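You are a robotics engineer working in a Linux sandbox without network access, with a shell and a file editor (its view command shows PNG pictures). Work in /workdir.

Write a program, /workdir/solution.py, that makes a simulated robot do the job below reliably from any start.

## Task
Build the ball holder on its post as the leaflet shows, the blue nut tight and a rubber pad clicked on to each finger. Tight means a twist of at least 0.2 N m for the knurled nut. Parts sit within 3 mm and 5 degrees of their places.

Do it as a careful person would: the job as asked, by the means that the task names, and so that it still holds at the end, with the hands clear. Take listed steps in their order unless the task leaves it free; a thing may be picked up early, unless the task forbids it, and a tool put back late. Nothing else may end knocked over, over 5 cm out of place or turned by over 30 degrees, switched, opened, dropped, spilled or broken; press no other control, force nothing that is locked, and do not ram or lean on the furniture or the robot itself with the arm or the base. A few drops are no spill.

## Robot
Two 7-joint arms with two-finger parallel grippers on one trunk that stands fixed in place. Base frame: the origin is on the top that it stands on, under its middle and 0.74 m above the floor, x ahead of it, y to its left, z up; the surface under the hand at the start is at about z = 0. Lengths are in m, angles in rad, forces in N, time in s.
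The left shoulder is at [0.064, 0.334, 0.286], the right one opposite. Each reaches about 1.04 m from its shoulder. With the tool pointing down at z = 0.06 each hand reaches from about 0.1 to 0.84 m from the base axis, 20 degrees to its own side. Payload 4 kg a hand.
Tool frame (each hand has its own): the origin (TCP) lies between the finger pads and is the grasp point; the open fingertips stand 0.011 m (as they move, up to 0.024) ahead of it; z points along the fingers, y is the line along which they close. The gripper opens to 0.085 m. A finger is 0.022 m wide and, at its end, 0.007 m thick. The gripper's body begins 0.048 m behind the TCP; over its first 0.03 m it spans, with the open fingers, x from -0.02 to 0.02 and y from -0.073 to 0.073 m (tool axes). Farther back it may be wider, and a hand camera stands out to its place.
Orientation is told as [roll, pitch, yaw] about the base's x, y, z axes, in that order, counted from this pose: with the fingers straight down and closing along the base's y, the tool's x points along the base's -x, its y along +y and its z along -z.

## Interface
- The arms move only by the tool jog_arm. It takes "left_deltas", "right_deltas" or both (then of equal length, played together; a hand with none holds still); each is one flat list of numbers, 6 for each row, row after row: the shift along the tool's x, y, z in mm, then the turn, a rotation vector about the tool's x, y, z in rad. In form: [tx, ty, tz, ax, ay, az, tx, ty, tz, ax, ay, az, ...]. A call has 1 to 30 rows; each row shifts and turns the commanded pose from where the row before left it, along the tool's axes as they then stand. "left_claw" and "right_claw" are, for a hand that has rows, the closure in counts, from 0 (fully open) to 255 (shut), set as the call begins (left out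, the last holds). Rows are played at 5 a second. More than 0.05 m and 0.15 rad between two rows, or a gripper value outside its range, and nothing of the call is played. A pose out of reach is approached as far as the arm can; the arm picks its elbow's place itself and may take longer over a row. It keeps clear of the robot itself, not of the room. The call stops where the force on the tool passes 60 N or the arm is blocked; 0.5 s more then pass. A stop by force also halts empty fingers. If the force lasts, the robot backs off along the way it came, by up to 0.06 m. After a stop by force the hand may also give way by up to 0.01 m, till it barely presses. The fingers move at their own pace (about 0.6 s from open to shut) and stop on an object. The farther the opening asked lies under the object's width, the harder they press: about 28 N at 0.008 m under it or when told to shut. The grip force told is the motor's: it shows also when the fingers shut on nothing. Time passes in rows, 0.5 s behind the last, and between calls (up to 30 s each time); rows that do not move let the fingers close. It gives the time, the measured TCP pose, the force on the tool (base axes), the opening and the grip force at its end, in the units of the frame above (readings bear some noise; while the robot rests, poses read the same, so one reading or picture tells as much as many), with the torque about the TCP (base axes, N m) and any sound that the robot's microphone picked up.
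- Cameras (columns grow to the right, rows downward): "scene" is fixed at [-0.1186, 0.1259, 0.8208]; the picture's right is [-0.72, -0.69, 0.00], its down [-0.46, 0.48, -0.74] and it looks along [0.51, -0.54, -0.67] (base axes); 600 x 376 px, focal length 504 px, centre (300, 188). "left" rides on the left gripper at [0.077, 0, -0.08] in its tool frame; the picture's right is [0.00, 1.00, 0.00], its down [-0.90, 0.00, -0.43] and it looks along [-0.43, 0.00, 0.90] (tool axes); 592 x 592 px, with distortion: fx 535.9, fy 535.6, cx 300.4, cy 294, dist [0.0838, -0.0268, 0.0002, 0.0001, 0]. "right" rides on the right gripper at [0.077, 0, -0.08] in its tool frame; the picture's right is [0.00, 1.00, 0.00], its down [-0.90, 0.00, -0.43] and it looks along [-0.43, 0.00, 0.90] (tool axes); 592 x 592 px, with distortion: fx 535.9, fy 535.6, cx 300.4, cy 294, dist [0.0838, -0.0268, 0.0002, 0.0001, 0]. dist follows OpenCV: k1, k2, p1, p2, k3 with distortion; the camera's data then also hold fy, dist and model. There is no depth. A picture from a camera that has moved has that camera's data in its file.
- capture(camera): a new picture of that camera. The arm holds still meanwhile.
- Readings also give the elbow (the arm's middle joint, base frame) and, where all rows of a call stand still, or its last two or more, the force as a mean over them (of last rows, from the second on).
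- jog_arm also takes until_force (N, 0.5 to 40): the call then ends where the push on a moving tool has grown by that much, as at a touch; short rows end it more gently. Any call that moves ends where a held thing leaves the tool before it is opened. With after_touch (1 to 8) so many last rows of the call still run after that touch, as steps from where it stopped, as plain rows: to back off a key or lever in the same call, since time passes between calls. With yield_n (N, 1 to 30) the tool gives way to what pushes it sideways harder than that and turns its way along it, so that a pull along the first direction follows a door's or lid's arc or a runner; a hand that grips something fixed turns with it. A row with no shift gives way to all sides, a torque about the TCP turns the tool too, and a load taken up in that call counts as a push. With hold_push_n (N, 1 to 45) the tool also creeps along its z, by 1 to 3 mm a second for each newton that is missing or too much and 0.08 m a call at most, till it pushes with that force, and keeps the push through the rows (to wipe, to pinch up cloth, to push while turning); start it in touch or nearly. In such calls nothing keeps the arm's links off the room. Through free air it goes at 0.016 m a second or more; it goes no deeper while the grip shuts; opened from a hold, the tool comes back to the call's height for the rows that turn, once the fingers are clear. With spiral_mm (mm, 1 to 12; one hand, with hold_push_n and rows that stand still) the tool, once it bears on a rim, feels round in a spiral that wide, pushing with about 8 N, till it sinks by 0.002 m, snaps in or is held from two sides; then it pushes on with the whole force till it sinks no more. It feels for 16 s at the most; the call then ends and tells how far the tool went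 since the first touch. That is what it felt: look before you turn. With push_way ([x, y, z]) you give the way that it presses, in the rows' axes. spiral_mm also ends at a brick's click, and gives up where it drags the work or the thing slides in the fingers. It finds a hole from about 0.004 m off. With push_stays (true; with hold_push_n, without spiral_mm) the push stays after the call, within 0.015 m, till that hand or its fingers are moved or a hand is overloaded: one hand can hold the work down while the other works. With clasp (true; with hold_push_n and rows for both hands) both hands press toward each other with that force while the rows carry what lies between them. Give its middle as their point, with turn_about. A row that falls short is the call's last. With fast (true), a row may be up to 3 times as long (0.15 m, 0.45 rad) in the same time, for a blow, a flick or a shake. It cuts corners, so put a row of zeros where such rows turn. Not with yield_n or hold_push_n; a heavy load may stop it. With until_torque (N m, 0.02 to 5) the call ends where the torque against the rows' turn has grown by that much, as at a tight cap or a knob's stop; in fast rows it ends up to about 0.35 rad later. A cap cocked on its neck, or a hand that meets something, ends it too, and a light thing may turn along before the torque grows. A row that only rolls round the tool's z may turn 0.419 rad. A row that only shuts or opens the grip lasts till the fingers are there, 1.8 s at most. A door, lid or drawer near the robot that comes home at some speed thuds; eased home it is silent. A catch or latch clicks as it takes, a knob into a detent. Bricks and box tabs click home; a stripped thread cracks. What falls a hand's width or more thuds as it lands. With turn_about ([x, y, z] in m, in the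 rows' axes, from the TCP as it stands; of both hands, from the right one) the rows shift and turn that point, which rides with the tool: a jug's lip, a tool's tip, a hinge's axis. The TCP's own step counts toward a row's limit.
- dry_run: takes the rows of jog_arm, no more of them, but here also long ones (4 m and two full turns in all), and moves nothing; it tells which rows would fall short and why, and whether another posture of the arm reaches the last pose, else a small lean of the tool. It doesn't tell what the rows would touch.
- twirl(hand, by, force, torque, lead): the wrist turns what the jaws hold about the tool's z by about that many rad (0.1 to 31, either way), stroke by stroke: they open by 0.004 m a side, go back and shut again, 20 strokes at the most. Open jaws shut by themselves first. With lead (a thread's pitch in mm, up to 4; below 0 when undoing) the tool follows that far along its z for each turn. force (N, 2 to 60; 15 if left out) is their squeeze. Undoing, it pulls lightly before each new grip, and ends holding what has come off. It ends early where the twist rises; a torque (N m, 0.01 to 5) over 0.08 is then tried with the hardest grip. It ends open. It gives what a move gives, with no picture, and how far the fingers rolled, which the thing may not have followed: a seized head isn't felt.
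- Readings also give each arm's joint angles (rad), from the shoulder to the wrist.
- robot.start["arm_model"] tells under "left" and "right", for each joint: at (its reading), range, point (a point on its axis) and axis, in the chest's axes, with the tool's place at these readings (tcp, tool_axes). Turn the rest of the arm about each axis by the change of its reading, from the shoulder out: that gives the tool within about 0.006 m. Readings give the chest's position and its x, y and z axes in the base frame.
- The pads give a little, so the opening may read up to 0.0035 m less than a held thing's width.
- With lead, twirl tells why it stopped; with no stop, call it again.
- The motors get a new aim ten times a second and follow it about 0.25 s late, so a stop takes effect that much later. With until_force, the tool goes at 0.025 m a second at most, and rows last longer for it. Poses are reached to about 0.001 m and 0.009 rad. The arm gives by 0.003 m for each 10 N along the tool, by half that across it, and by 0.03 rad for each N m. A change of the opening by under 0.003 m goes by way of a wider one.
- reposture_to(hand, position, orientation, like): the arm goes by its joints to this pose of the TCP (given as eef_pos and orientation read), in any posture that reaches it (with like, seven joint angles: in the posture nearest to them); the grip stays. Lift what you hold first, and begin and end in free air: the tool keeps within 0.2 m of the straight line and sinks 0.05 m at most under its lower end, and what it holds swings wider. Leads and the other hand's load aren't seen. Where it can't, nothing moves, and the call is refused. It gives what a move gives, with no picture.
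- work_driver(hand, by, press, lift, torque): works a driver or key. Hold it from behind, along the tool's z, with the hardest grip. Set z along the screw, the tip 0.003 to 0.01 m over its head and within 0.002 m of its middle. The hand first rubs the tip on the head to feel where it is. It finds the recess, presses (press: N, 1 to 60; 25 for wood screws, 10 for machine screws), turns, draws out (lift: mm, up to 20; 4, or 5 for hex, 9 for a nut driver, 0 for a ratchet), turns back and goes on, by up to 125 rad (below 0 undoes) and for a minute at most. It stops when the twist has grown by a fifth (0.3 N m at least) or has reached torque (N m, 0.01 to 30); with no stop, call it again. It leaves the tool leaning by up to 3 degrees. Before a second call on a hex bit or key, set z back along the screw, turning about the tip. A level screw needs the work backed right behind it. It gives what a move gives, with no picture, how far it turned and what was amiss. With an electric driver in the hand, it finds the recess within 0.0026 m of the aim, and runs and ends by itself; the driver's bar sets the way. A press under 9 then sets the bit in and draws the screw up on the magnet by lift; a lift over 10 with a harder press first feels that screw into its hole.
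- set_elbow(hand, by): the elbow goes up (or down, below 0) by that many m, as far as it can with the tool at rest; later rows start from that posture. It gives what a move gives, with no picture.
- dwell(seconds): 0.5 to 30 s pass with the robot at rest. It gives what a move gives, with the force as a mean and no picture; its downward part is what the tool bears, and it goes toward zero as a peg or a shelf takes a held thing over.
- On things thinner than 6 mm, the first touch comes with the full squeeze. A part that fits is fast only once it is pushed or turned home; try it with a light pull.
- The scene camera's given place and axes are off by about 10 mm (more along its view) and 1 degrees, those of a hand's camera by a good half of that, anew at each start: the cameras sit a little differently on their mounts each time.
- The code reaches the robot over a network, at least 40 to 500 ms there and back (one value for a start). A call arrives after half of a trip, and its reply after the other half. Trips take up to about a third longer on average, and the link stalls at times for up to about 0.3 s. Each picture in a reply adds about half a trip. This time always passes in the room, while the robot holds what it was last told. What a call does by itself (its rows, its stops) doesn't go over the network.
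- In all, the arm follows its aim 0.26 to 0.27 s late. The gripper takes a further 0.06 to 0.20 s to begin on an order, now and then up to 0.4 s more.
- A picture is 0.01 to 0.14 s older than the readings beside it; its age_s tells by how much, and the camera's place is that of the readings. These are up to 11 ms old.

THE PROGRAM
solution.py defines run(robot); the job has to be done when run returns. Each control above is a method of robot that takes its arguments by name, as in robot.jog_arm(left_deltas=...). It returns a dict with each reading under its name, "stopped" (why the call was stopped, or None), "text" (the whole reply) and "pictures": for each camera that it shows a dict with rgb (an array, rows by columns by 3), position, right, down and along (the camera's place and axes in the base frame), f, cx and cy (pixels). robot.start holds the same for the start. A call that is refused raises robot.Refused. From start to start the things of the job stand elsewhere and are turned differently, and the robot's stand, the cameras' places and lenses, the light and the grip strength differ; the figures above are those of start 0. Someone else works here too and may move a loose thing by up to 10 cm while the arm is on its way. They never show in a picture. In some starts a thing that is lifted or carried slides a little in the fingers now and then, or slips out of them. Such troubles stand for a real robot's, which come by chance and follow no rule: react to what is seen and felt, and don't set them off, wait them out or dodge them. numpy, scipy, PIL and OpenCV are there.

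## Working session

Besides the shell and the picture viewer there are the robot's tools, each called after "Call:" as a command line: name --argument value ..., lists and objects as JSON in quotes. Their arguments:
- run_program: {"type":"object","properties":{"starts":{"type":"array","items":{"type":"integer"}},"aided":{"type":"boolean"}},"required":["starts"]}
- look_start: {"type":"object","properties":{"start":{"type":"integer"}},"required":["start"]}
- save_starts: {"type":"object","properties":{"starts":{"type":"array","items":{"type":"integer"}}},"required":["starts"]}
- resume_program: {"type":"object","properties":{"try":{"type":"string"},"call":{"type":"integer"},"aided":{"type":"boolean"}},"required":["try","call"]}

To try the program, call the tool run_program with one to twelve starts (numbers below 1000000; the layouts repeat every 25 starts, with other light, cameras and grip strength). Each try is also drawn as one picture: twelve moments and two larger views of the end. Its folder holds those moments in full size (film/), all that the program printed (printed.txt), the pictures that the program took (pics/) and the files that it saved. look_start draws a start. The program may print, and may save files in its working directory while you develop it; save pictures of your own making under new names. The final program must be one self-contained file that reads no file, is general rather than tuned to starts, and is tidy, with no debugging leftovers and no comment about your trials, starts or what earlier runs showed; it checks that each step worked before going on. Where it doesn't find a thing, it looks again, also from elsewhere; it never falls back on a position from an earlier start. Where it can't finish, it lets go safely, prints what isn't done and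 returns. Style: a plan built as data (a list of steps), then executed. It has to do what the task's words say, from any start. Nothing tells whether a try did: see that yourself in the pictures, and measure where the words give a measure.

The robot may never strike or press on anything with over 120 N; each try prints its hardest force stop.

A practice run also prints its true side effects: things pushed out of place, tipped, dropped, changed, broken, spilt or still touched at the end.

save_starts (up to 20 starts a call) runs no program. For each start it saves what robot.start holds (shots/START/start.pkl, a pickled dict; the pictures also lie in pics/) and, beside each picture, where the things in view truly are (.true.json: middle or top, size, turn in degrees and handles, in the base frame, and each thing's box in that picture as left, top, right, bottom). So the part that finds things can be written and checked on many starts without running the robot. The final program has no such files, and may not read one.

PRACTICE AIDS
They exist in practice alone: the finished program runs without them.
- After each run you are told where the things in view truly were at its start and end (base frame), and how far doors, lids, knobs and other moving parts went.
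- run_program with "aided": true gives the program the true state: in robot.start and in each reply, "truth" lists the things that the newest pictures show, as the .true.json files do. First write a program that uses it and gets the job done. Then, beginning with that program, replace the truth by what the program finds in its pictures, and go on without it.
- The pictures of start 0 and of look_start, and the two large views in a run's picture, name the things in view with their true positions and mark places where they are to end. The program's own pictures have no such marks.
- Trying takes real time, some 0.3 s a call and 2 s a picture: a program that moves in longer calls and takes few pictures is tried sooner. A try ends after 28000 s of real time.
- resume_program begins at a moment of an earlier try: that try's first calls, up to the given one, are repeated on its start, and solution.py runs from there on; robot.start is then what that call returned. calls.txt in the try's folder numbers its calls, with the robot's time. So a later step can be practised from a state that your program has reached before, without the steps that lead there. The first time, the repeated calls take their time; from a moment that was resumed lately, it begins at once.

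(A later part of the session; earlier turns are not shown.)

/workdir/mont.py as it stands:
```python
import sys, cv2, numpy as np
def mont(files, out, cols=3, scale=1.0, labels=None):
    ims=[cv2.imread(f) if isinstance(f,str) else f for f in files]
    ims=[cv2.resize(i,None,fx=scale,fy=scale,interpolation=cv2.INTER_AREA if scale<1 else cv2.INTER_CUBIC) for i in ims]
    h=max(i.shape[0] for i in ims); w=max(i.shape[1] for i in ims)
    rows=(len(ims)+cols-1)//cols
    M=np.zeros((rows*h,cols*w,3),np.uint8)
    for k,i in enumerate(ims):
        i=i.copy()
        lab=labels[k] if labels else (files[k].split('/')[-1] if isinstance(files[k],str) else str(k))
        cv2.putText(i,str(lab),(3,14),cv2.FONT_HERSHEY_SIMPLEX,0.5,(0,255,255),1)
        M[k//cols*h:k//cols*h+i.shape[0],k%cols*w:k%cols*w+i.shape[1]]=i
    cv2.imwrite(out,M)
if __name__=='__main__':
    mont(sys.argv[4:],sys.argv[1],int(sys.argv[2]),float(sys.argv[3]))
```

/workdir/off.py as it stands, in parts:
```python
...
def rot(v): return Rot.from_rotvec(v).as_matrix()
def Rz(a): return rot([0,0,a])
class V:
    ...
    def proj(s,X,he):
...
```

Call:
run_program --starts '[1,2,4,5,15,18]' --aided true

```text
start 1: the program ran to its end; ended at 82 s after 42 calls; force stops 0; side effects: none; picture: runs/006_start1/film.png
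truly, at the start (base frame, m): holder hub middle [0.288, 0.136, 0.013], turned -113.0 degrees; holder finger middle [0.106, 0.115, 0.009], turned 87.0 degrees; holder finger middle [0.349, 0.38, 0.01], turned 129.0 degrees; holder finger middle [0.131, -0.011, 0.01], turned -128.0 degrees; holder finger middle [0.488, 0.079, 0.009], turned -147.0 degrees; holder finger middle [0.236, 0.026, 0.011], turned 171.0 degrees; holder finger middle [0.489, -0.198, 0.009], turned -85.0 degrees; clamp disc middle [0.164, -0.194, 0.004], turned -160.0 degrees; knurled nut middle [0.254, -0.117, 0.008], turned -87.0 degrees; rubber pad middle [0.113, 0.268, 0.009], turned -131.0 degrees; rubber pad middle [0.218, 0.198, 0.009], turned 87.0 degrees; rubber pad middle [0.261, 0.22, 0.009], turned 64.0 degrees; rubber pad middle [0.31, -0.284, 0.009], turned -10.0 degrees; rubber pad middle [0.364, -0.314, 0.009], turned -170.0 degrees; rubber pad middle [0.444, -0.03, 0.009], turned 128.0 degrees; finger stand middle [0.39, -0.195, 0.011], turned -90.0 degrees
truly, at the end (base frame, m): holder hub middle [0.288, 0.136, 0.013], turned -113.0 degrees; holder finger middle [0.106, 0.115, 0.009], turned 87.0 degrees; holder finger middle [0.349, 0.38, 0.01], turned 129.0 degrees; holder finger middle [0.131, -0.011, 0.01], turned -128.0 degrees; holder finger middle [0.488, 0.079, 0.009], turned -147.0 degrees; holder finger middle [0.236, 0.026, 0.011], turned 171.0 degrees; holder finger middle [0.489, -0.198, 0.009], turned -85.0 degrees; clamp disc middle [0.164, -0.194, 0.004], turned -160.0 degrees; knurled nut middle [0.254, -0.117, 0.008], turned -87.0 degrees; rubber pad middle [0.113, 0.268, 0.009], turned -131.0 degrees; rubber pad middle [0.218, 0.198, 0.009], turned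 87.0 degrees; rubber pad middle [0.261, 0.22, 0.009], turned 64.0 degrees; rubber pad middle [0.31, -0.284, 0.009], turned -10.0 degrees; rubber pad middle [0.364, -0.314, 0.009], turned -170.0 degrees; rubber pad middle [0.444, -0.03, 0.009], turned 128.0 degrees; finger stand middle [0.39, -0.195, 0.011], turned -90.0 degrees
002, -0.005, -0.996] [0.047, 0.4, -0.834, 1.887, 0.351, 1.012, 1.112] 0.0854
[0, 1, 0] t 47.4 wall 46.2 [352.3 -98.3 199.9] [-0.003, -0.005, -0.996] [0.049, 0.403, -0.834, 1.881, 0.353, 1.014, 1.11] 0.0854
[0, 1, 0] t 48.2 wall 46.9 [353.3 -97.6 199.9] [-0.003, -0.005, -0.996] [0.052, 0.405, -0.833, 1.878, 0.354, 1.016, 1.108] 0.0854
[0, -1, 0] t 49.1 wall 47.8 [352.6 -98.2 199.6] [-0.002, -0.004, -0.996] [0.049, 0.403, -0.833, 1.881, 0.354, 1.014, 1.11] 0.0854
[0, -1, 0] t 50.0 wall 48.6 [351.8 -98.8 199.9] [-0.002, -0.004, -0.996] [0.047, 0.401, -0.834, 1.883, 0.353, 1.012, 1.11] 0.0854
[0, -1, 0] t 50.9 wall 49.8 [350.3 -99.  201. ] [-0.002, -0.005, -0.996] [0.047, 0.396, -0.836, 1.885, 0.349, 1.014, 1.11] 0.0854
[0, -1, 0] t 51.7 wall 50.7 [349.4 -99.5 200. ] [-0.002, -0.005, -0.996] [0.045, 0.394, -0.836, 1.89, 0.349, 1.011, 1.11] 0.0854
down t 52.6 wall 51.5 [ 349.1 -100.3  190. ] [-0.003, -0.005, -0.996] [0.056, 0.41, -0.826, 1.909, 0.365, 0.983, 1.096] 0.0854
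down t 53.5 wall 52.3 [ 348.4 -100.3  180.2] [-0.003, -0.005, -0.996] [0.068, 0.424, -0.815, 1.927, 0.38, 0.953, 1.08] 0.0854
down t 54.3 wall 53.1 [ 349.  -100.4  169.9] [-0.003, -0.005, -0.996] [0.08, 0.442, -0.801, 1.943, 0.4, 0.925, 1.065] 0.0854
updown t 56.0 wall 54.6 [ 349.5 -100.   169.7] [-0.003, -0.005, -0.996] [0.082, 0.443, -0.799, 1.943, 0.4, 0.925, 1.065] 0.0854
updown t 57.6 wall 56.6 [349.4 -99.9 169.4] [-0.003, -0.005, -0.996] [0.084, 0.443, -0.798, 1.943, 0.4, 0.923, 1.065] 0.0854
updown t 59.3 wall 58.2 [350.  -99.8 169.1] [-0.003, -0.005, -0.996] [0.084, 0.443, -0.796, 1.943, 0.4, 0.923, 1.065] 0.0854
dither t 60.8 wall 59.4 [350.3 -99.5 169.3] [-0.003, -0.004, -0.996] [0.084, 0.445, -0.794, 1.941, 0.4, 0.923, 1.066] 0.0854
dither t 62.2 wall 60.7 [349.9 -99.5 168.9] [-0.003, -0.005, -0.996] [0.087, 0.445, -0.794, 1.943, 0.4, 0.922, 1.063] 0.0854
dither t 63.7 wall 62.5 [349.9 -99.9 169.7] [-0.002, -0.005, -0.996] [0.086, 0.443, -0.794, 1.941, 0.398, 0.923, 1.066] 0.0854
30 still t 70.4 wall 67.5 [349.9 -99.9 169.7] [-0.002, -0.005, -0.996] [0.084, 0.443, -0.794, 1.941, 0.398, 0.923, 1.066] 0.0854
dwell t 81.0 wall 76.2 [ 349.9 -100.   169.7] [-0.002, -0.005, -0.996] [0.084, 0.443, -0.794, 1.941, 0.398, 0.923, 1.066] 0.0854
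cap t 81.0 wall 78.3 [ 349.9 -100.   169.7] [-0.002, -0.005, -0.996] [0.084, 0.443, -0.794, 1.941, 0.398, 0.923, 1.066] 0.0854
cap t 81.0 wall 79.3 [ 349.9 -100.   169.7] [-0.002, -0.005, -0.996] [0.084, 0.443, -0.794, 1.941, 0.398, 0.923, 1.066] 0.0854

start 2: the program ran to its end; ended at 85 s after 42 calls; force stops 0; side effects: none; picture: runs/006_start2/film.png
truly, at the start (base frame, m): holder hub middle [0.482, 0.132, 0.013], turned -76.0 degrees; holder finger middle [0.35, 0.282, 0.03], turned -23.0 degrees; holder finger middle [0.463, -0.003, 0.009], turned 168.0 degrees; holder finger middle [0.192, -0.093, 0.01], turned 38.0 degrees; holder finger middle [0.469, -0.1, 0.01], turned 31.0 degrees; holder finger middle [0.381, -0.401, 0.009], turned 152.0 degrees; holder finger middle [0.282, -0.204, 0.009], turned 164.0 degrees; clamp disc middle [0.193, 0.002, 0.004], turned -22.0 degrees; knurled nut middle [0.295, -0.063, 0.008], turned 29.0 degrees; rubber pad middle [0.34, 0.113, 0.009], turned 46.0 degrees; rubber pad middle [0.12, 0.078, 0.009], turned 178.0 degrees; rubber pad middle [0.137, 0.184, 0.009], turned -52.0 degrees; rubber pad middle [0.287, 0.119, 0.009], turned 124.0 degrees; rubber pad middle [0.461, -0.217, 0.009], turned 160.0 degrees; rubber pad middle [0.22, -0.306, 0.009], turned -163.0 degrees; finger stand middle [0.39, -0.195, 0.011], turned -90.0 degrees
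truly, at the end (base frame, m): holder hub middle [0.482, 0.132, 0.013], turned -76.0 degrees; holder finger middle [0.35, 0.282, 0.03], turned -23.0 degrees; holder finger middle [0.463, -0.003, 0.009], turned 168.0 degrees; holder finger middle [0.192, -0.093, 0.01], turned 38.0 degrees; holder finger middle [0.469, -0.1, 0.01], turned 31.0 degrees; holder finger middle [0.381, -0.401, 0.009], turned 152.0 degrees; holder finger middle [0.282, -0.204, 0.009], turned 164.0 degrees; clamp disc middle [0.193, 0.002, 0.004], turned -22.0 degrees; knurled nut middle [0.295, -0.063, 0.008], turned 29.0 degrees; rubber pad middle [0.34, 0.113, 0.009], turned 46.0 degrees; rubber pad middle [0.12, 0.078, 0.009], turned 178.0 degrees; rubber pad middle [0.137, 0.184, 0.009], turned -52.0 degrees; rubber pad middle [0.287, 0.119, 0.009], turned 124.0 degrees; rubber pad middle [0.461, -0.217, 0.009], turned 160.0 degrees; rubber pad middle [0.22, -0.306, 0.009], turned -163.0 degrees; finger stand middle [0.39, -0.195, 0.011], turned -90.0 degrees
4.1 [351.4 -98.7 199.8] [0.002, -0.002, -1.002] [0.056, 0.391, -0.817, 1.888, 0.339, 1.002, 1.121] 0.0847
[0, 1, 0] t 49.0 wall 44.9 [352.1 -97.9 199.8] [0.002, -0.002, -1.002] [0.059, 0.393, -0.815, 1.887, 0.34, 1.004, 1.119] 0.0847
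[0, 1, 0] t 49.9 wall 45.8 [353.6 -98.  199.5] [0.002, -0.002, -1.002] [0.059, 0.396, -0.813, 1.883, 0.342, 1.005, 1.121] 0.0847
[0, -1, 0] t 50.9 wall 46.7 [352.2 -98.2 200.9] [0.003, -0.002, -1.002] [0.058, 0.391, -0.817, 1.885, 0.339, 1.005, 1.121] 0.0847
[0, -1, 0] t 51.9 wall 47.5 [351.7 -98.8 200.7] [0.002, -0.002, -1.002] [0.056, 0.389, -0.817, 1.888, 0.337, 1.004, 1.121] 0.0847
[0, -1, 0] t 52.8 wall 49.0 [350.8 -99.6 199.7] [0.002, -0.002, -1.002] [0.054, 0.389, -0.817, 1.892, 0.339, 1.0, 1.121] 0.0847
[0, -1, 0] t 53.7 wall 49.7 [ 350.3 -100.3  199.7] [0.002, -0.002, -1.002] [0.052, 0.387, -0.819, 1.895, 0.337, 0.998, 1.122] 0.0847
down t 54.7 wall 50.8 [349.6 -99.9 189.5] [0.002, -0.002, -1.0] [0.065, 0.403, -0.806, 1.915, 0.353, 0.969, 1.105] 0.0847
down t 55.6 wall 51.7 [350.1 -99.6 179.7] [0.002, -0.002, -1.002] [0.077, 0.419, -0.794, 1.929, 0.37, 0.942, 1.089] 0.0847
down t 56.6 wall 52.6 [350.1 -99.6 170.6] [0.002, -0.002, -1.0] [0.089, 0.435, -0.784, 1.944, 0.387, 0.916, 1.075] 0.0847
updown t 58.3 wall 54.5 [349.8 -99.9 170.4] [0.002, -0.002, -1.0] [0.089, 0.433, -0.782, 1.946, 0.386, 0.915, 1.075] 0.0847
updown t 60.1 wall 56.5 [349.8 -99.6 169.8] [0.002, -0.002, -1.0] [0.091, 0.435, -0.78, 1.946, 0.386, 0.913, 1.075] 0.0847
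updown t 61.8 wall 58.0 [349.9 -99.7 170.3] [0.002, -0.001, -1.002] [0.073, 0.442, -0.806, 1.944, 0.401, 0.92, 1.059] 0.0847
dither t 63.3 wall 59.3 [349.9 -99.5 169.9] [0.002, -0.001, -1.002] [0.075, 0.442, -0.805, 1.946, 0.401, 0.918, 1.058] 0.0847
dither t 64.9 wall 60.7 [350.1 -99.7 170. ] [0.002, -0.001, -1.002] [0.075, 0.442, -0.805, 1.946, 0.401, 0.918, 1.059] 0.0847
dither t 66.4 wall 62.4 [350.5 -99.6 169.8] [0.002, -0.001, -1.002] [0.075, 0.443, -0.803, 1.944, 0.401, 0.918, 1.059] 0.0847
30 still t 73.1 wall 67.1 [350.5 -99.6 169.8] [0.002, -0.001, -1.002] [0.075, 0.443, -0.803, 1.944, 0.401, 0.918, 1.059] 0.0847
dwell t 83.8 wall 74.6 [350.4 -99.7 169.8] [0.002, -0.001, -1.002] [0.075, 0.443, -0.805, 1.944, 0.401, 0.918, 1.059] 0.0847
cap t 83.8 wall 76.3 [350.4 -99.7 169.8] [0.002, -0.001, -1.002] [0.075, 0.443, -0.805, 1.944, 0.401, 0.918, 1.059] 0.0847
cap t 83.8 wall 77.2 [350.4 -99.7 169.8] [0.002, -0.001, -1.002] [0.075, 0.443, -0.805, 1.944, 0.401, 0.918, 1.059] 0.0847

start 4: the program ran to its end; ended at 81 s after 42 calls; force stops 0; side effects: none; picture: runs/006_start4/film.png
truly, at the start (base frame, m): holder hub middle [0.108, 0.046, 0.013], turned 39.0 degrees; holder finger middle [0.46, 0.067, 0.009], turned -122.0 degrees; holder finger middle [0.227, 0.214, 0.01], turned 174.0 degrees; holder finger middle [0.26, 0.094, 0.011], turned 117.0 degrees; holder finger middle [0.177, -0.301, 0.01], turned 89.0 degrees; holder finger middle [0.518, -0.287, 0.009], turned -99.0 degrees; holder finger middle [0.5, -0.156, 0.009], turned 98.0 degrees; clamp disc middle [0.402, -0.064, 0.004], turned -149.0 degrees; knurled nut middle [0.312, -0.269, 0.008], turned -145.0 degrees; rubber pad middle [0.182, 0.083, 0.009],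 turned 74.0 degrees; rubber pad middle [0.143, 0.244, 0.009], turned -12.0 degrees; rubber pad middle [0.185, 0.337, 0.009], turned 52.0 degrees; rubber pad middle [0.26, -0.299, 0.009], turned -40.0 degrees; rubber pad middle [0.323, -0.062, 0.009], turned 154.0 degrees; rubber pad middle [0.129, -0.176, 0.009], turned 67.0 degrees; finger stand middle [0.39, -0.195, 0.011], turned -90.0 degrees
truly, at the end (base frame, m): holder hub middle [0.108, 0.046, 0.013], turned 39.0 degrees; holder finger middle [0.46, 0.067, 0.009], turned -122.0 degrees; holder finger middle [0.227, 0.214, 0.01], turned 174.0 degrees; holder finger middle [0.26, 0.094, 0.011], turned 117.0 degrees; holder finger middle [0.177, -0.301, 0.01], turned 89.0 degrees; holder finger middle [0.518, -0.287, 0.009], turned -99.0 degrees; holder finger middle [0.5, -0.156, 0.009], turned 98.0 degrees; clamp disc middle [0.402, -0.064, 0.004], turned -149.0 degrees; knurled nut middle [0.312, -0.269, 0.008], turned -145.0 degrees; rubber pad middle [0.182, 0.083, 0.009], turned 74.0 degrees; rubber pad middle [0.143, 0.244, 0.009], turned -12.0 degrees; rubber pad middle [0.185, 0.337, 0.009], turned 52.0 degrees; rubber pad middle [0.26, -0.299, 0.009], turned -40.0 degrees; rubber pad middle [0.323, -0.062, 0.009], turned 154.0 degrees; rubber pad middle [0.129, -0.176, 0.009], turned 67.0 degrees; finger stand middle [0.39, -0.195, 0.011], turned -90.0 degrees
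, 1.004, 1.115] 0.0853
[0, 1, 0] t 46.1 wall 44.8 [351.5 -99.2 199.1] [0.0, -0.005, -1.004] [0.059, 0.393, -0.815, 1.888, 0.342, 1.004, 1.115] 0.0853
[0, 1, 0] t 46.9 wall 45.5 [351.7 -98.4 200.3] [0.0, -0.005, -1.004] [0.061, 0.393, -0.815, 1.885, 0.342, 1.009, 1.114] 0.0853
[0, 1, 0] t 47.8 wall 46.3 [352.5 -98.3 200.2] [0.0, -0.005, -1.004] [0.061, 0.394, -0.815, 1.883, 0.342, 1.009, 1.115] 0.0853
[0, -1, 0] t 48.6 wall 47.1 [352.5 -98.2 200.2] [0.0, -0.005, -1.004] [0.061, 0.394, -0.815, 1.883, 0.342, 1.009, 1.115] 0.0853
[0, -1, 0] t 49.4 wall 47.8 [352.6 -99.2 200.2] [0.0, -0.005, -1.004] [0.058, 0.393, -0.815, 1.885, 0.342, 1.009, 1.117] 0.0853
[0, -1, 0] t 50.3 wall 49.1 [351.6 -99.  199.3] [0.0, -0.005, -1.004] [0.059, 0.393, -0.815, 1.888, 0.342, 1.004, 1.115] 0.0853
[0, -1, 0] t 51.1 wall 49.9 [350.8 -99.4 200.1] [0.0, -0.005, -1.004] [0.058, 0.389, -0.817, 1.89, 0.34, 1.005, 1.115] 0.0853
down t 52.0 wall 50.7 [ 349.3 -100.3  189.3] [0.0, 0.002, -1.002] [0.059, 0.403, -0.81, 1.913, 0.349, 0.97, 1.11] 0.0853
down t 52.8 wall 51.5 [349.9 -99.5 179.8] [0.0, 0.003, -1.002] [0.072, 0.421, -0.798, 1.927, 0.367, 0.944, 1.094] 0.0853
down t 53.6 wall 52.4 [348.8 -99.6 168.7] [0.0, 0.003, -1.002] [0.086, 0.438, -0.785, 1.948, 0.386, 0.909, 1.075] 0.0853
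updown t 55.3 wall 53.9 [ 350.5 -100.5  168.7] [0.0, 0.003, -1.002] [0.082, 0.438, -0.784, 1.946, 0.386, 0.911, 1.08] 0.0853
updown t 56.9 wall 55.8 [350.7 -99.7 169.1] [0.0, 0.003, -1.002] [0.086, 0.44, -0.782, 1.944, 0.384, 0.913, 1.08] 0.0853
updown t 58.6 wall 57.2 [ 349.2 -100.2  169.6] [0.0, 0.003, -1.002] [0.086, 0.435, -0.784, 1.948, 0.38, 0.911, 1.08] 0.0853
dither t 60.0 wall 58.5 [350.2 -99.4 170.1] [0.0, 0.003, -1.002] [0.073, 0.443, -0.803, 1.943, 0.394, 0.918, 1.068] 0.0853
dither t 61.5 wall 59.7 [350.1 -99.7 169.6] [0.0, 0.003, -1.002] [0.073, 0.443, -0.801, 1.944, 0.394, 0.916, 1.066] 0.0853
dither t 62.9 wall 61.5 [350.  -99.9 171.2] [0.0, 0.003, -1.002] [0.07, 0.44, -0.803, 1.943, 0.391, 0.92, 1.072] 0.0853
30 still t 69.5 wall 66.2 [ 349.9 -100.   171. ] [0.0, 0.003, -1.002] [0.07, 0.44, -0.803, 1.944, 0.393, 0.92, 1.072] 0.0853
dwell t 80.1 wall 74.9 [ 349.9 -100.   171. ] [0.0, 0.003, -1.002] [0.07, 0.44, -0.803, 1.944, 0.393, 0.92, 1.072] 0.0853
cap t 80.1 wall 77.0 [ 349.9 -100.   171. ] [0.0, 0.003, -1.002] [0.07, 0.44, -0.803, 1.944, 0.393, 0.92, 1.072] 0.0853
cap t 80.1 wall 77.9 [ 349.9 -100.   171. ] [0.0, 0.003, -1.002] [0.07, 0.44, -0.803, 1.944, 0.393, 0.92, 1.072] 0.0853

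start 5: the program ran to its end; ended at 78 s after 42 calls; force stops 0; side effects: none; picture: runs/006_start5/film.png
truly, at the start (base frame, m): holder hub middle [0.083, 0.098, 0.013], turned -97.0 degrees; holder finger middle [0.451, 0.044, 0.009], turned 64.0 degrees; holder finger middle [0.254, 0.041, 0.012], turned 168.0 degrees; holder finger middle [0.185, 0.133, 0.01], turned 113.0 degrees; holder finger middle [0.341, -0.345, 0.009], turned 139.0 degrees; holder finger middle [0.22, -0.031, 0.009], turned 165.0 degrees; holder finger middle [0.516, -0.337, 0.009], turned -157.0 degrees; clamp disc middle [0.113, -0.032, 0.004], turned -64.0 degrees; knurled nut middle [0.421, 0.073, 0.008], turned 73.0 degrees; rubber pad middle [0.252, 0.226, 0.009], turned 23.0 degrees; rubber pad middle [0.277, 0.13, 0.009], turned -156.0 degrees; rubber pad middle [0.466, -0.082, 0.009], turned 68.0 degrees; rubber pad middle [0.379, -0.076, 0.009], turned -78.0 degrees; rubber pad middle [0.212, -0.111, 0.009], turned 29.0 degrees; finger stand middle [0.39, -0.195, 0.011], turned -90.0 degrees; finger stand middle [0.39, 0.235, 0.011], turned -90.0 degrees
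truly, at the end (base frame, m): holder hub middle [0.083, 0.098, 0.013], turned -97.0 degrees; holder finger middle [0.451, 0.044, 0.009], turned 64.0 degrees; holder finger middle [0.254, 0.041, 0.012], turned 168.0 degrees; holder finger middle [0.185, 0.133, 0.01], turned 113.0 degrees; holder finger middle [0.341, -0.345, 0.009], turned 139.0 degrees; holder finger middle [0.22, -0.031, 0.009], turned 165.0 degrees; clamp disc middle [0.113, -0.032, 0.004], turned -64.0 degrees; knurled nut middle [0.421, 0.073, 0.008], turned 73.0 degrees; rubber pad middle [0.252, 0.226, 0.009], turned 23.0 degrees; rubber pad middle [0.277, 0.13, 0.009], turned -156.0 degrees; rubber pad middle [0.466, -0.082, 0.009], turned 68.0 degrees; rubber pad middle [0.379, -0.076, 0.009], turned -78.0 degrees; rubber pad middle [0.212, -0.111, 0.009], turned 29.0 degrees; finger stand middle [0.39, -0.195, 0.011], turned -90.0 degrees; leaflet middle [0.655, 0.01, 0.133], turned -89.0 degrees; finger stand middle [0.39, 0.235, 0.011], turned -90.0 degrees
-0.002, 0.0, -1.0] [0.035, 0.401, -0.85, 1.888, 0.354, 1.011, 1.105] 0.0848
[0, 1, 0] t 44.3 wall 42.5 [351.6 -98.4 199.7] [-0.002, 0.0, -1.0] [0.037, 0.405, -0.848, 1.885, 0.356, 1.011, 1.103] 0.0848
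[0, 1, 0] t 45.1 wall 43.2 [352.2 -97.7 200.7] [0.0, 0.0, -1.0] [0.037, 0.405, -0.848, 1.881, 0.356, 1.014, 1.105] 0.0848
[0, 1, 0] t 45.9 wall 43.9 [353.  -97.7 199.8] [-0.002, 0.0, -1.0] [0.038, 0.408, -0.846, 1.88, 0.358, 1.014, 1.105] 0.0848
[0, -1, 0] t 46.7 wall 44.6 [352.2 -98.5 200. ] [0.0, 0.0, -1.0] [0.037, 0.405, -0.848, 1.883, 0.356, 1.012, 1.105] 0.0848
[0, -1, 0] t 47.5 wall 45.4 [351.2 -99.2 200.1] [0.0, 0.0, -1.0] [0.033, 0.401, -0.848, 1.887, 0.354, 1.011, 1.107] 0.0848
[0, -1, 0] t 48.4 wall 46.1 [351.1 -99.2 200.1] [0.0, 0.0, -1.0] [0.033, 0.401, -0.848, 1.887, 0.354, 1.011, 1.107] 0.0848
[0, -1, 0] t 49.1 wall 46.8 [350.4 -99.8 200.1] [0.0, 0.0, -1.0] [0.031, 0.4, -0.85, 1.89, 0.353, 1.009, 1.107] 0.0848
down t 50.0 wall 48.2 [ 349.7 -100.4  190.1] [-0.002, 0.0, -1.0] [0.042, 0.414, -0.84, 1.909, 0.368, 0.981, 1.093] 0.0848
down t 50.8 wall 49.0 [350.3 -99.8 179.4] [-0.002, 0.0, -1.0] [0.056, 0.431, -0.826, 1.925, 0.387, 0.951, 1.075] 0.0848
down t 51.6 wall 49.8 [350.  -99.7 170. ] [-0.002, 0.0, -1.0] [0.068, 0.447, -0.813, 1.941, 0.403, 0.925, 1.059] 0.0848
updown t 53.2 wall 51.2 [ 350.  -100.2  169.5] [-0.002, 0.0, -1.0] [0.07, 0.447, -0.812, 1.944, 0.403, 0.922, 1.059] 0.0848
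updown t 54.8 wall 52.7 [ 350.1 -100.4  170. ] [-0.002, 0.0, -1.0] [0.068, 0.445, -0.81, 1.943, 0.401, 0.923, 1.061] 0.0848
updown t 56.4 wall 54.7 [350.  -99.9 169.5] [-0.002, 0.0, -1.0] [0.072, 0.447, -0.808, 1.943, 0.403, 0.922, 1.061] 0.0848
dither t 57.8 wall 55.9 [ 350.4 -100.4  169.5] [-0.002, 0.0, -1.0] [0.07, 0.445, -0.808, 1.943, 0.401, 0.922, 1.063] 0.0848
dither t 59.2 wall 57.2 [ 350.2 -100.6  170.3] [0.0, 0.0, -1.0] [0.068, 0.443, -0.81, 1.943, 0.4, 0.922, 1.065] 0.0848
dither t 60.6 wall 58.4 [350.1 -99.5 170.1] [0.0, 0.0, -1.0] [0.072, 0.445, -0.808, 1.941, 0.401, 0.923, 1.061] 0.0848
30 still t 67.2 wall 63.8 [350.1 -99.6 170.1] [0.0, 0.0, -1.0] [0.072, 0.445, -0.808, 1.941, 0.401, 0.923, 1.061] 0.0848
dwell t 77.8 wall 71.9 [350.1 -99.6 170.1] [0.0, 0.0, -1.0] [0.072, 0.445, -0.808, 1.941, 0.401, 0.923, 1.061] 0.0848
cap t 77.8 wall 73.8 [350.1 -99.6 170.1] [0.0, 0.0, -1.0] [0.072, 0.445, -0.808, 1.941, 0.401, 0.923, 1.061] 0.0848
cap t 77.8 wall 74.6 [350.1 -99.6 170.1] [0.0, 0.0, -1.0] [0.072, 0.445, -0.808, 1.941, 0.401, 0.923, 1.061] 0.0848

start 15: the program ran to its end; ended at 77 s after 42 calls; force stops 0; side effects: none; picture: runs/006_start15/film.png
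truly, at the start (base frame, m): holder hub middle [0.35, 0.12, 0.013], turned 178.0 degrees; holder finger middle [0.16, 0.205, 0.01], turned 147.0 degrees; holder finger middle [0.511, 0.103, 0.01], turned -15.0 degrees; holder finger middle [0.141, 0.087, 0.01], turned -94.0 degrees; holder finger middle [0.199, -0.129, 0.009], turned -24.0 degrees; holder finger middle [0.4, 0.036, 0.009], turned -20.0 degrees; holder finger middle [0.186, -0.253, 0.009], turned 115.0 degrees; clamp disc middle [0.483, -0.07, 0.004], turned -115.0 degrees; knurled nut middle [0.352, -0.081, 0.008], turned -104.0 degrees; rubber pad middle [0.336, 0.406, 0.009], turned -11.0 degrees; rubber pad middle [0.39, 0.361, 0.009], turned 137.0 degrees; rubber pad middle [0.301, 0.361, 0.009], turned 155.0 degrees; rubber pad middle [0.505, -0.232, 0.009], turned 167.0 degrees; rubber pad middle [0.28, -0.155, 0.009], turned -53.0 degrees; rubber pad middle [0.21, 0.014, 0.009], turned -138.0 degrees; finger stand middle [0.39, -0.195, 0.011], turned -90.0 degrees
truly, at the end (base frame, m): holder hub middle [0.35, 0.12, 0.013], turned 178.0 degrees; holder finger middle [0.16, 0.205, 0.01], turned 147.0 degrees; holder finger middle [0.511, 0.103, 0.01], turned -15.0 degrees; holder finger middle [0.141, 0.087, 0.01], turned -94.0 degrees; holder finger middle [0.199, -0.129, 0.009], turned -24.0 degrees; holder finger middle [0.4, 0.036, 0.009], turned -20.0 degrees; holder finger middle [0.186, -0.253, 0.009], turned 115.0 degrees; clamp disc middle [0.483, -0.07, 0.004], turned -115.0 degrees; knurled nut middle [0.352, -0.081, 0.008], turned -104.0 degrees; rubber pad middle [0.336, 0.406, 0.009], turned -11.0 degrees; rubber pad middle [0.39, 0.361, 0.009], turned 137.0 degrees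; rubber pad middle [0.301, 0.361, 0.009], turned 155.0 degrees; rubber pad middle [0.505, -0.232, 0.009], turned 167.0 degrees; rubber pad middle [0.28, -0.155, 0.009], turned -53.0 degrees; rubber pad middle [0.21, 0.014, 0.009], turned -138.0 degrees; finger stand middle [0.39, -0.195, 0.011], turned -90.0 degrees
0.044, 0.393, -0.833, 1.894, 0.344, 1.0, 1.114] 0.0848
[0, 1, 0] t 43.1 wall 41.6 [351.7 -98.9 199.7] [0.004, 0.0, -1.002] [0.045, 0.394, -0.831, 1.89, 0.346, 1.002, 1.114] 0.0848
[0, 1, 0] t 43.9 wall 42.3 [352.3 -98.3 199.5] [0.004, 0.0, -1.002] [0.047, 0.396, -0.829, 1.888, 0.347, 1.004, 1.114] 0.0848
[0, 1, 0] t 44.7 wall 43.1 [353.2 -97.9 199.5] [0.004, 0.0, -1.002] [0.049, 0.4, -0.829, 1.885, 0.349, 1.004, 1.112] 0.0848
[0, -1, 0] t 45.5 wall 43.8 [352.4 -98.3 199.3] [0.004, 0.0, -1.002] [0.047, 0.396, -0.829, 1.888, 0.347, 1.002, 1.112] 0.0848
[0, -1, 0] t 46.3 wall 44.6 [351.4 -98.8 199.6] [0.004, 0.0, -1.002] [0.045, 0.394, -0.831, 1.892, 0.346, 1.0, 1.114] 0.0848
[0, -1, 0] t 47.1 wall 45.3 [350.6 -99.4 199.6] [0.004, 0.0, -1.002] [0.044, 0.393, -0.831, 1.894, 0.344, 1.0, 1.114] 0.0848
[0, -1, 0] t 47.9 wall 46.0 [ 350.3 -100.7  199.7] [0.004, 0.0, -1.002] [0.04, 0.389, -0.833, 1.897, 0.342, 0.998, 1.117] 0.0848
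down t 48.7 wall 47.3 [ 349.9 -100.9  189.7] [0.004, 0.0, -1.002] [0.051, 0.405, -0.822, 1.916, 0.36, 0.97, 1.101] 0.0848
down t 49.5 wall 48.0 [349.4 -99.7 180. ] [0.004, 0.0, -1.002] [0.066, 0.421, -0.81, 1.93, 0.375, 0.942, 1.084] 0.0848
down t 50.3 wall 48.8 [ 350.1 -100.2  169.9] [0.002, 0.0, -1.002] [0.079, 0.438, -0.796, 1.946, 0.394, 0.916, 1.068] 0.0848
updown t 51.9 wall 50.2 [ 349.6 -100.1  170.4] [0.0, 0.0, -1.002] [0.079, 0.438, -0.796, 1.944, 0.391, 0.92, 1.07] 0.0848
updown t 53.5 wall 51.7 [ 350.2 -100.   169.8] [0.0, 0.0, -1.002] [0.08, 0.44, -0.794, 1.943, 0.393, 0.918, 1.07] 0.0848
updown t 55.1 wall 53.7 [ 350.  -100.1  169.8] [0.0, 0.0, -1.002] [0.08, 0.438, -0.792, 1.944, 0.391, 0.918, 1.072] 0.0848
dither t 56.5 wall 55.0 [ 350.3 -100.1  169.8] [0.0, 0.0, -1.002] [0.08, 0.438, -0.792, 1.944, 0.391, 0.918, 1.072] 0.0848
dither t 58.0 wall 56.2 [350.  -99.  169.9] [0.0, 0.0, -1.002] [0.084, 0.44, -0.791, 1.943, 0.393, 0.916, 1.068] 0.0848
dither t 59.4 wall 57.5 [350.1 -99.7 169.8] [0.0, 0.0, -1.002] [0.082, 0.44, -0.791, 1.944, 0.393, 0.916, 1.07] 0.0848
30 still t 66.0 wall 62.9 [350.1 -99.7 169.8] [0.0, 0.0, -1.002] [0.082, 0.44, -0.791, 1.944, 0.391, 0.916, 1.07] 0.0848
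dwell t 76.5 wall 71.0 [350.1 -99.7 169.9] [0.0, 0.0, -1.002] [0.082, 0.44, -0.791, 1.944, 0.391, 0.916, 1.07] 0.0848
cap t 76.5 wall 72.8 [350.1 -99.7 169.9] [0.0, 0.0, -1.002] [0.082, 0.44, -0.791, 1.944, 0.391, 0.916, 1.07] 0.0848
cap t 76.5 wall 73.5 [350.1 -99.7 169.9] [0.0, 0.0, -1.002] [0.082, 0.44, -0.791, 1.944, 0.391, 0.916, 1.07] 0.0848

start 18: the program ran to its end; ended at 88 s after 42 calls; force stops 0; side effects: none; picture: runs/006_start18/film.png
truly, at the start (base frame, m): holder hub middle [0.367, 0.23, 0.013], turned 106.0 degrees; holder finger middle [0.123, 0.029, 0.009], turned 38.0 degrees; holder finger middle [0.281, 0.137, 0.01], turned -96.0 degrees; holder finger middle [0.239, 0.022, 0.01], turned 7.0 degrees; holder finger middle [0.432, -0.111, 0.009], turned 105.0 degrees; holder finger middle [0.16, -0.107, 0.009], turned -57.0 degrees; holder finger middle [0.443, -0.339, 0.009], turned -161.0 degrees; clamp disc middle [0.045, -0.158, 0.004], turned 179.0 degrees; knurled nut middle [0.181, -0.206, 0.008], turned -43.0 degrees; rubber pad middle [0.291, 0.249, 0.009], turned 53.0 degrees; rubber pad middle [0.359, -0.069, 0.009], turned -34.0 degrees; rubber pad middle [0.358, -0.137, 0.009], turned -137.0 degrees; rubber pad middle [0.273, -0.062, 0.009], turned 115.0 degrees; rubber pad middle [0.188, -0.307, 0.009], turned -45.0 degrees; rubber pad middle [0.261, -0.295, 0.009], turned 48.0 degrees; leaflet middle [0.604, -0.168, 0.133], turned -91.0 degrees
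truly, at the end (base frame, m): holder hub middle [0.367, 0.23, 0.013], turned 106.0 degrees; holder finger middle [0.123, 0.029, 0.009], turned 38.0 degrees; holder finger middle [0.281, 0.137, 0.01], turned -96.0 degrees; holder finger middle [0.239, 0.022, 0.01], turned 7.0 degrees; holder finger middle [0.432, -0.111, 0.009], turned 105.0 degrees; holder finger middle [0.16, -0.107, 0.009], turned -57.0 degrees; holder finger middle [0.443, -0.339, 0.009], turned -161.0 degrees; clamp disc middle [0.045, -0.158, 0.004], turned 179.0 degrees; knurled nut middle [0.181, -0.206, 0.008], turned -43.0 degrees; rubber pad middle [0.291, 0.249, 0.009], turned 53.0 degrees; rubber pad middle [0.359, -0.069, 0.009], turned -34.0 degrees; rubber pad middle [0.358, -0.137, 0.009], turned -137.0 degrees; rubber pad middle [0.273, -0.062, 0.009], turned 115.0 degrees; rubber pad middle [0.188, -0.307, 0.009], turned -45.0 degrees; rubber pad middle [0.261, -0.295, 0.009], turned 48.0 degrees; finger stand middle [0.405, -0.272, 0.011], turned -106.0 degrees
, 0.351, 1.011, 1.11] 0.0851
[0, 1, 0] t 49.6 wall 46.2 [351.9 -99.4 199.9] [-0.002, 0.0, -1.0] [0.035, 0.403, -0.845, 1.885, 0.351, 1.011, 1.112] 0.0851
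[0, 1, 0] t 50.8 wall 48.1 [352.6 -98.7 199.7] [-0.002, 0.0, -1.0] [0.038, 0.405, -0.843, 1.883, 0.353, 1.012, 1.11] 0.0851
[0, 1, 0] t 51.8 wall 49.1 [353.3 -98.  199.8] [-0.002, 0.0, -1.0] [0.04, 0.407, -0.843, 1.88, 0.354, 1.014, 1.108] 0.0851
[0, -1, 0] t 52.9 wall 50.2 [352.6 -98.4 199.7] [-0.002, 0.0, -1.0] [0.038, 0.405, -0.843, 1.883, 0.353, 1.011, 1.11] 0.0851
[0, -1, 0] t 53.9 wall 51.1 [352.  -99.1 199.7] [-0.002, 0.0, -1.0] [0.035, 0.403, -0.845, 1.887, 0.353, 1.011, 1.11] 0.0851
[0, -1, 0] t 54.9 wall 52.0 [350.3 -99.2 199.8] [-0.002, 0.0, -1.0] [0.037, 0.4, -0.845, 1.888, 0.351, 1.009, 1.108] 0.0851
[0, -1, 0] t 55.9 wall 53.4 [349.7 -99.9 199.5] [-0.002, 0.002, -1.0] [0.033, 0.398, -0.846, 1.892, 0.349, 1.007, 1.11] 0.0851
down t 56.9 wall 54.3 [349.9 -99.8 189.3] [-0.002, 0.0, -1.0] [0.047, 0.415, -0.834, 1.909, 0.367, 0.979, 1.094] 0.0851
down t 58.0 wall 55.3 [ 349.7 -100.3  179.2] [-0.002, 0.0, -1.0] [0.058, 0.429, -0.822, 1.927, 0.382, 0.951, 1.08] 0.0851
down t 59.0 wall 56.2 [ 349.8 -100.1  170.2] [-0.002, 0.0, -1.0] [0.07, 0.445, -0.81, 1.943, 0.4, 0.923, 1.063] 0.0851
updown t 60.9 wall 57.8 [ 349.7 -100.1  169.8] [-0.002, 0.0, -1.0] [0.072, 0.445, -0.808, 1.943, 0.4, 0.923, 1.065] 0.0851
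updown t 62.7 wall 59.9 [ 349.7 -100.3  170. ] [-0.002, 0.0, -1.0] [0.072, 0.443, -0.806, 1.943, 0.398, 0.923, 1.066] 0.0851
updown t 64.6 wall 61.5 [349.4 -99.7 169.9] [-0.002, 0.0, -1.0] [0.073, 0.445, -0.806, 1.943, 0.398, 0.923, 1.065] 0.0851
dither t 66.2 wall 62.9 [ 349.9 -100.1  170.3] [-0.002, 0.0, -1.0] [0.072, 0.443, -0.806, 1.943, 0.396, 0.923, 1.066] 0.0851
dither t 67.8 wall 64.6 [349.8 -99.7 169.6] [-0.002, 0.0, -1.0] [0.075, 0.445, -0.805, 1.943, 0.398, 0.922, 1.065] 0.0851
dither t 69.5 wall 66.0 [ 350.3 -100.3  169.6] [-0.002, 0.0, -1.0] [0.072, 0.445, -0.805, 1.943, 0.398, 0.922, 1.066] 0.0851
30 still t 76.3 wall 70.7 [ 350.4 -100.3  169.6] [-0.002, 0.0, -1.0] [0.073, 0.445, -0.805, 1.943, 0.398, 0.922, 1.066] 0.0851
dwell t 87.1 wall 78.8 [ 350.4 -100.3  169.6] [-0.002, 0.0, -1.0] [0.073, 0.445, -0.805, 1.943, 0.398, 0.922, 1.066] 0.0851
cap t 87.1 wall 80.6 [ 350.4 -100.3  169.6] [-0.002, 0.0, -1.0] [0.073, 0.445, -0.805, 1.943, 0.398, 0.922, 1.066] 0.0851
cap t 87.1 wall 81.6 [ 350.4 -100.3  169.6] [-0.002, 0.0, -1.0] [0.073, 0.445, -0.805, 1.943, 0.398, 0.922, 1.066] 0.0851
```

```bash
cd /workdir; for d in $(ls -d runs/* | tail -6); do head -1 $d/printed.txt; tail -1 $d/printed.txt | cut -c1-40; done
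```

```text
wall 1797961594.741442
cap t 81.0 wall 79.3 [ 349.9 -100.   169
wall 1797961592.808617
cap t 76.5 wall 73.5 [350.1 -99.7 169.9]
wall 1797961625.7396517
cap t 87.1 wall 81.6 [ 350.4 -100.3  169
wall 1797961621.75283
cap t 83.8 wall 77.2 [350.4 -99.7 169.8]
wall 1797961595.917149
cap t 80.1 wall 77.9 [ 349.9 -100.   171
wall 1797961594.9093912
cap t 77.8 wall 74.6 [350.1 -99.6 170.1]
```

```bash
cd /workdir; head -22 runs/006_start1/printed.txt | cut -c1-230
```

```text
wall 1797961594.741442
left t 4.0 err [-0.6 -1.1 -0.1] [-0.002  0.    -0.002] q [1.401, -0.445, 1.264, 1.684, 0.421, 1.599, 2.986] F [0.5, -0.2, -0.1] []
left t 4.0 wall 3.7 [ 425.8 -174.5  327.8] [0.002, -0.002, -0.002] [-0.197, 0.304, -0.808, 1.531, 0.22, 1.4, 2.517] 0.0852
repo t 5.8 wall 5.3 [350.1 -99.6 249.7] [0.0, -0.002, 0.0] [0.023, 0.312, -0.833, 1.796, 0.255, 1.143, 2.203] 0.0852
[]
repo t 13.1 wall 12.0 [350.  -99.8 249.6] [0.0, -0.004, -2.499] [0.595, 0.216, -0.087, 1.81, 0.021, 1.121, -0.047] 0.0852
[]
repo t 19.0 wall 17.7 [ 349.9 -100.4  249.5] [0.0, -0.004, 1.997] [0.656, 0.209, -0.01, 1.817, -0.002, 1.115, -1.81] 0.0852
[]
repo t 28.3 wall 26.7 [ 349.9 -100.3  200.2] [-0.002, -0.005, -1.005] [0.044, 0.394, -0.834, 1.89, 0.347, 1.011, 1.105] 0.0852
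[]
claw 60 t 29.4 wall 28.4 [ 349.9 -100.3  200.2] [-0.002, -0.005, -0.996] [0.044, 0.396, -0.838, 1.89, 0.349, 1.011, 1.112] 0.0654
claw 120 t 30.7 wall 29.5 [ 349.9 -100.2  200.1] [-0.002, -0.005, -0.996] [0.044, 0.396, -0.838, 1.89, 0.349, 1.011, 1.112] 0.0452
claw 160 t 31.7 wall 30.5 [ 349.9 -100.2  200.2] [-0.002, -0.005, -0.996] [0.044, 0.396, -0.838, 1.89, 0.349, 1.011, 1.112] 0.0323
claw 190 t 32.8 wall 31.4 [ 349.9 -100.2  200.2] [-0.002, -0.005, -0.996] [0.044, 0.396, -0.838, 1.89, 0.349, 1.011, 1.112] 0.0212
claw 210 t 34.0 wall 32.5 [ 349.9 -100.2  200.2] [-0.002, -0.005, -0.996] [0.044, 0.396, -0.838, 1.89, 0.349, 1.011, 1.112] 0.0152
claw 225 t 35.1 wall 33.9 [ 349.9 -100.2  200.2] [-0.002, -0.005, -0.996] [0.044, 0.396, -0.838, 1.89, 0.349, 1.011, 1.112] 0.0099
claw 255 t 36.4 wall 35.2 [ 349.9 -100.2  200.2] [-0.002, -0.005, -0.996] [0.044, 0.396, -0.838, 1.89, 0.349, 1.011, 1.112] 0.0
claw 0 t 37.8 wall 36.6 [ 349.9 -100.2  200.2] [-0.002, -0.005, -0.996] [0.044, 0.396, -0.838, 1.89, 0.349, 1.011, 1.112] 0.0854
[1, 0, 0] t 38.7 wall 37.3 [349.3 -99.4 200. ] [-0.002, -0.005, -0.996] [0.045, 0.396, -0.838, 1.89, 0.349, 1.011, 1.11] 0.0854
[1, 0, 0] t 39.6 wall 38.1 [349.5 -97.9 199. ] [-0.003, -0.004, -0.996] [0.051, 0.4, -0.836, 1.888, 0.353, 1.009, 1.105] 0.0854
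[1, 0, 0] t 40.4 wall 39.4 [348.5 -97.2 200. ] [-0.002, -0.005, -0.996] [0.052, 0.398, -0.836, 1.888, 0.351, 1.011, 1.103] 0.0854
```

```bash
cd /workdir; cat > kin_t.py <<'E'
import pickle,numpy as np
from off import *
def Ry(a): return rot([0,a,0])
R0=np.diag([-1.,1,-1])
D=[]
for l in pickle.load(open('runs/005_start1/log.pkl','rb')): D.append(('right',l['read']))
for s in range(25):
    d=pickle.load(open(f'shots/{s}/start.pkl','rb')); D+= [('left',d),('right',d)]
def fk(q,s,p):
    S=np.array([p[0],-s*p[1],p[2]]); R=Rz(s*q[0])@Ry(q[1]); E=S+R@[0,s*p[6],p[3]]
    R=R@Rz(-s*q[2])@Ry(q[3]); W=E+R@[0,s*p[7],p[4]]; R=R@Rz(-s*q[4])@Ry(q[5]); T=W+R@[0,0,p[5]]
    return T,R@Rz(np.pi-s*q[6]),E
for h,s in(('right',1),('left',-1)):
    dd=[d for k,d in D if k==h]
    f=lambda p: np.concatenate([fk(d[h+'_joint angles'],s,p)[0]-1000*np.array(d[h+'_eef_pos']) for d in dd])
    p0=[60,330,285,421,314,309,0,0]; print(h,np.abs(f(p0)).max()); r=least_squares(f,p0); print(r.x.round(1),np.abs(r.fun).max())
    print(max(np.linalg.norm(Rot.from_matrix(fk(d[h+'_joint angles'],s,p0)[1].T@Rot.from_euler('xyz',d[h+'_orientation']).as_matrix()@R0).as_rotvec()) for d in dd))
import json,glob
from mont import mont
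ims=[]
X,Y=np.meshgrid(np.arange(850,-120,-4.),np.arange(700,-1150,-4.),indexing='ij'); G=np.c_[X.ravel(),Y.ravel(),np.zeros(X.size)]
for s in (0,1,3,6,7,8,10,12,16,17,18,21,22,23,24,13):
    d=pickle.load(open(f'shots/{s}/start.pkl','rb')); p=dict(d['pictures']['scene']); p['fy']=p['f']; p['dist']=np.zeros(5)
    v=V(p); uv=v.proj(G,np.zeros(6)).astype(np.float32).reshape(*X.shape,2)
    im=cv2.remap(v.rgb[...,::-1].copy(),uv[...,0],uv[...,1],cv2.INTER_LINEAR)
    for x in(0,300,600): im[int((850-x)/4),::4]=(0,255,255)
    for y in(0,500,-500,-1000): im[::4,int((700-y)/4)]=(0,255,255)
    ims.append(im)
mont(ims,'view/a.png',4,1,(0,1,3,6,7,8,10,12,16,17,18,21,22,23,24,13))
for s in range(25):
    T={(t['name'],tuple(t['centre'][:2]),t['yaw'],tuple(t['size'])) for f in glob.glob(f'shots/{s}/pics/*.true.json') for t in json.load(open(f))['things'] if t['name'] in('leaflet','parts bin')}
    if T: print(s,T)
E
python3 kin_t.py
```

```text
right 16.272999976776646
[ 59.9 330.1 285.5 420.9 314.3 309.4 -11.8  13.1] 0.8341235799395363
0.003963762356962225
left 15.951289371983648
[ 60.  330.1 133.6 420.9 314.4 157.5 -11.5  13.1] 1.010318122914839
0.003434256220468638
3 {('leaflet', (0.654, -0.05), -91.0, (0.42, 0.193, 0.265))}
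6 {('parts bin', (0.59, 0.195), -88.0, (0.15, 0.235, 0.125))}
7 {('parts bin', (0.59, 0.195), -88.0, (0.15, 0.235, 0.125)), ('leaflet', (0.604, -0.133), -89.0, (0.42, 0.193, 0.265))}
10 {('leaflet', (0.656, -0.468), -91.0, (0.42, 0.193, 0.265))}
11 {('leaflet', (0.653, 0.02), -89.0, (0.42, 0.193, 0.265))}
12 {('parts bin', (0.642, 0.515), -92.0, (0.15, 0.235, 0.125)), ('parts bin', (0.64, 0.345), -88.0, (0.15, 0.235, 0.125))}
13 {('parts bin', (0.64, 0.345), -88.0, (0.15, 0.235, 0.125))}
16 {('leaflet', (0.558, -0.087), -88.0, (0.42, 0.193, 0.265)), ('parts bin', (0.54, 0.245), -88.0, (0.15, 0.235, 0.125))}
18 {('leaflet', (0.604, -0.168), -91.0, (0.42, 0.193, 0.265))}
21 {('leaflet', (0.554, -0.007), -91.0, (0.42, 0.193, 0.265)), ('parts bin', (0.54, 0.345), -88.0, (0.15, 0.235, 0.125))}
22 {('leaflet', (0.655, -0.032), -90.0, (0.42, 0.193, 0.265))}
23 {('leaflet', (0.612, -0.018), -75.0, (0.42, 0.193, 0.265))}
24 {('parts bin', (0.642, 0.015), -92.0, (0.15, 0.235, 0.125))}
```

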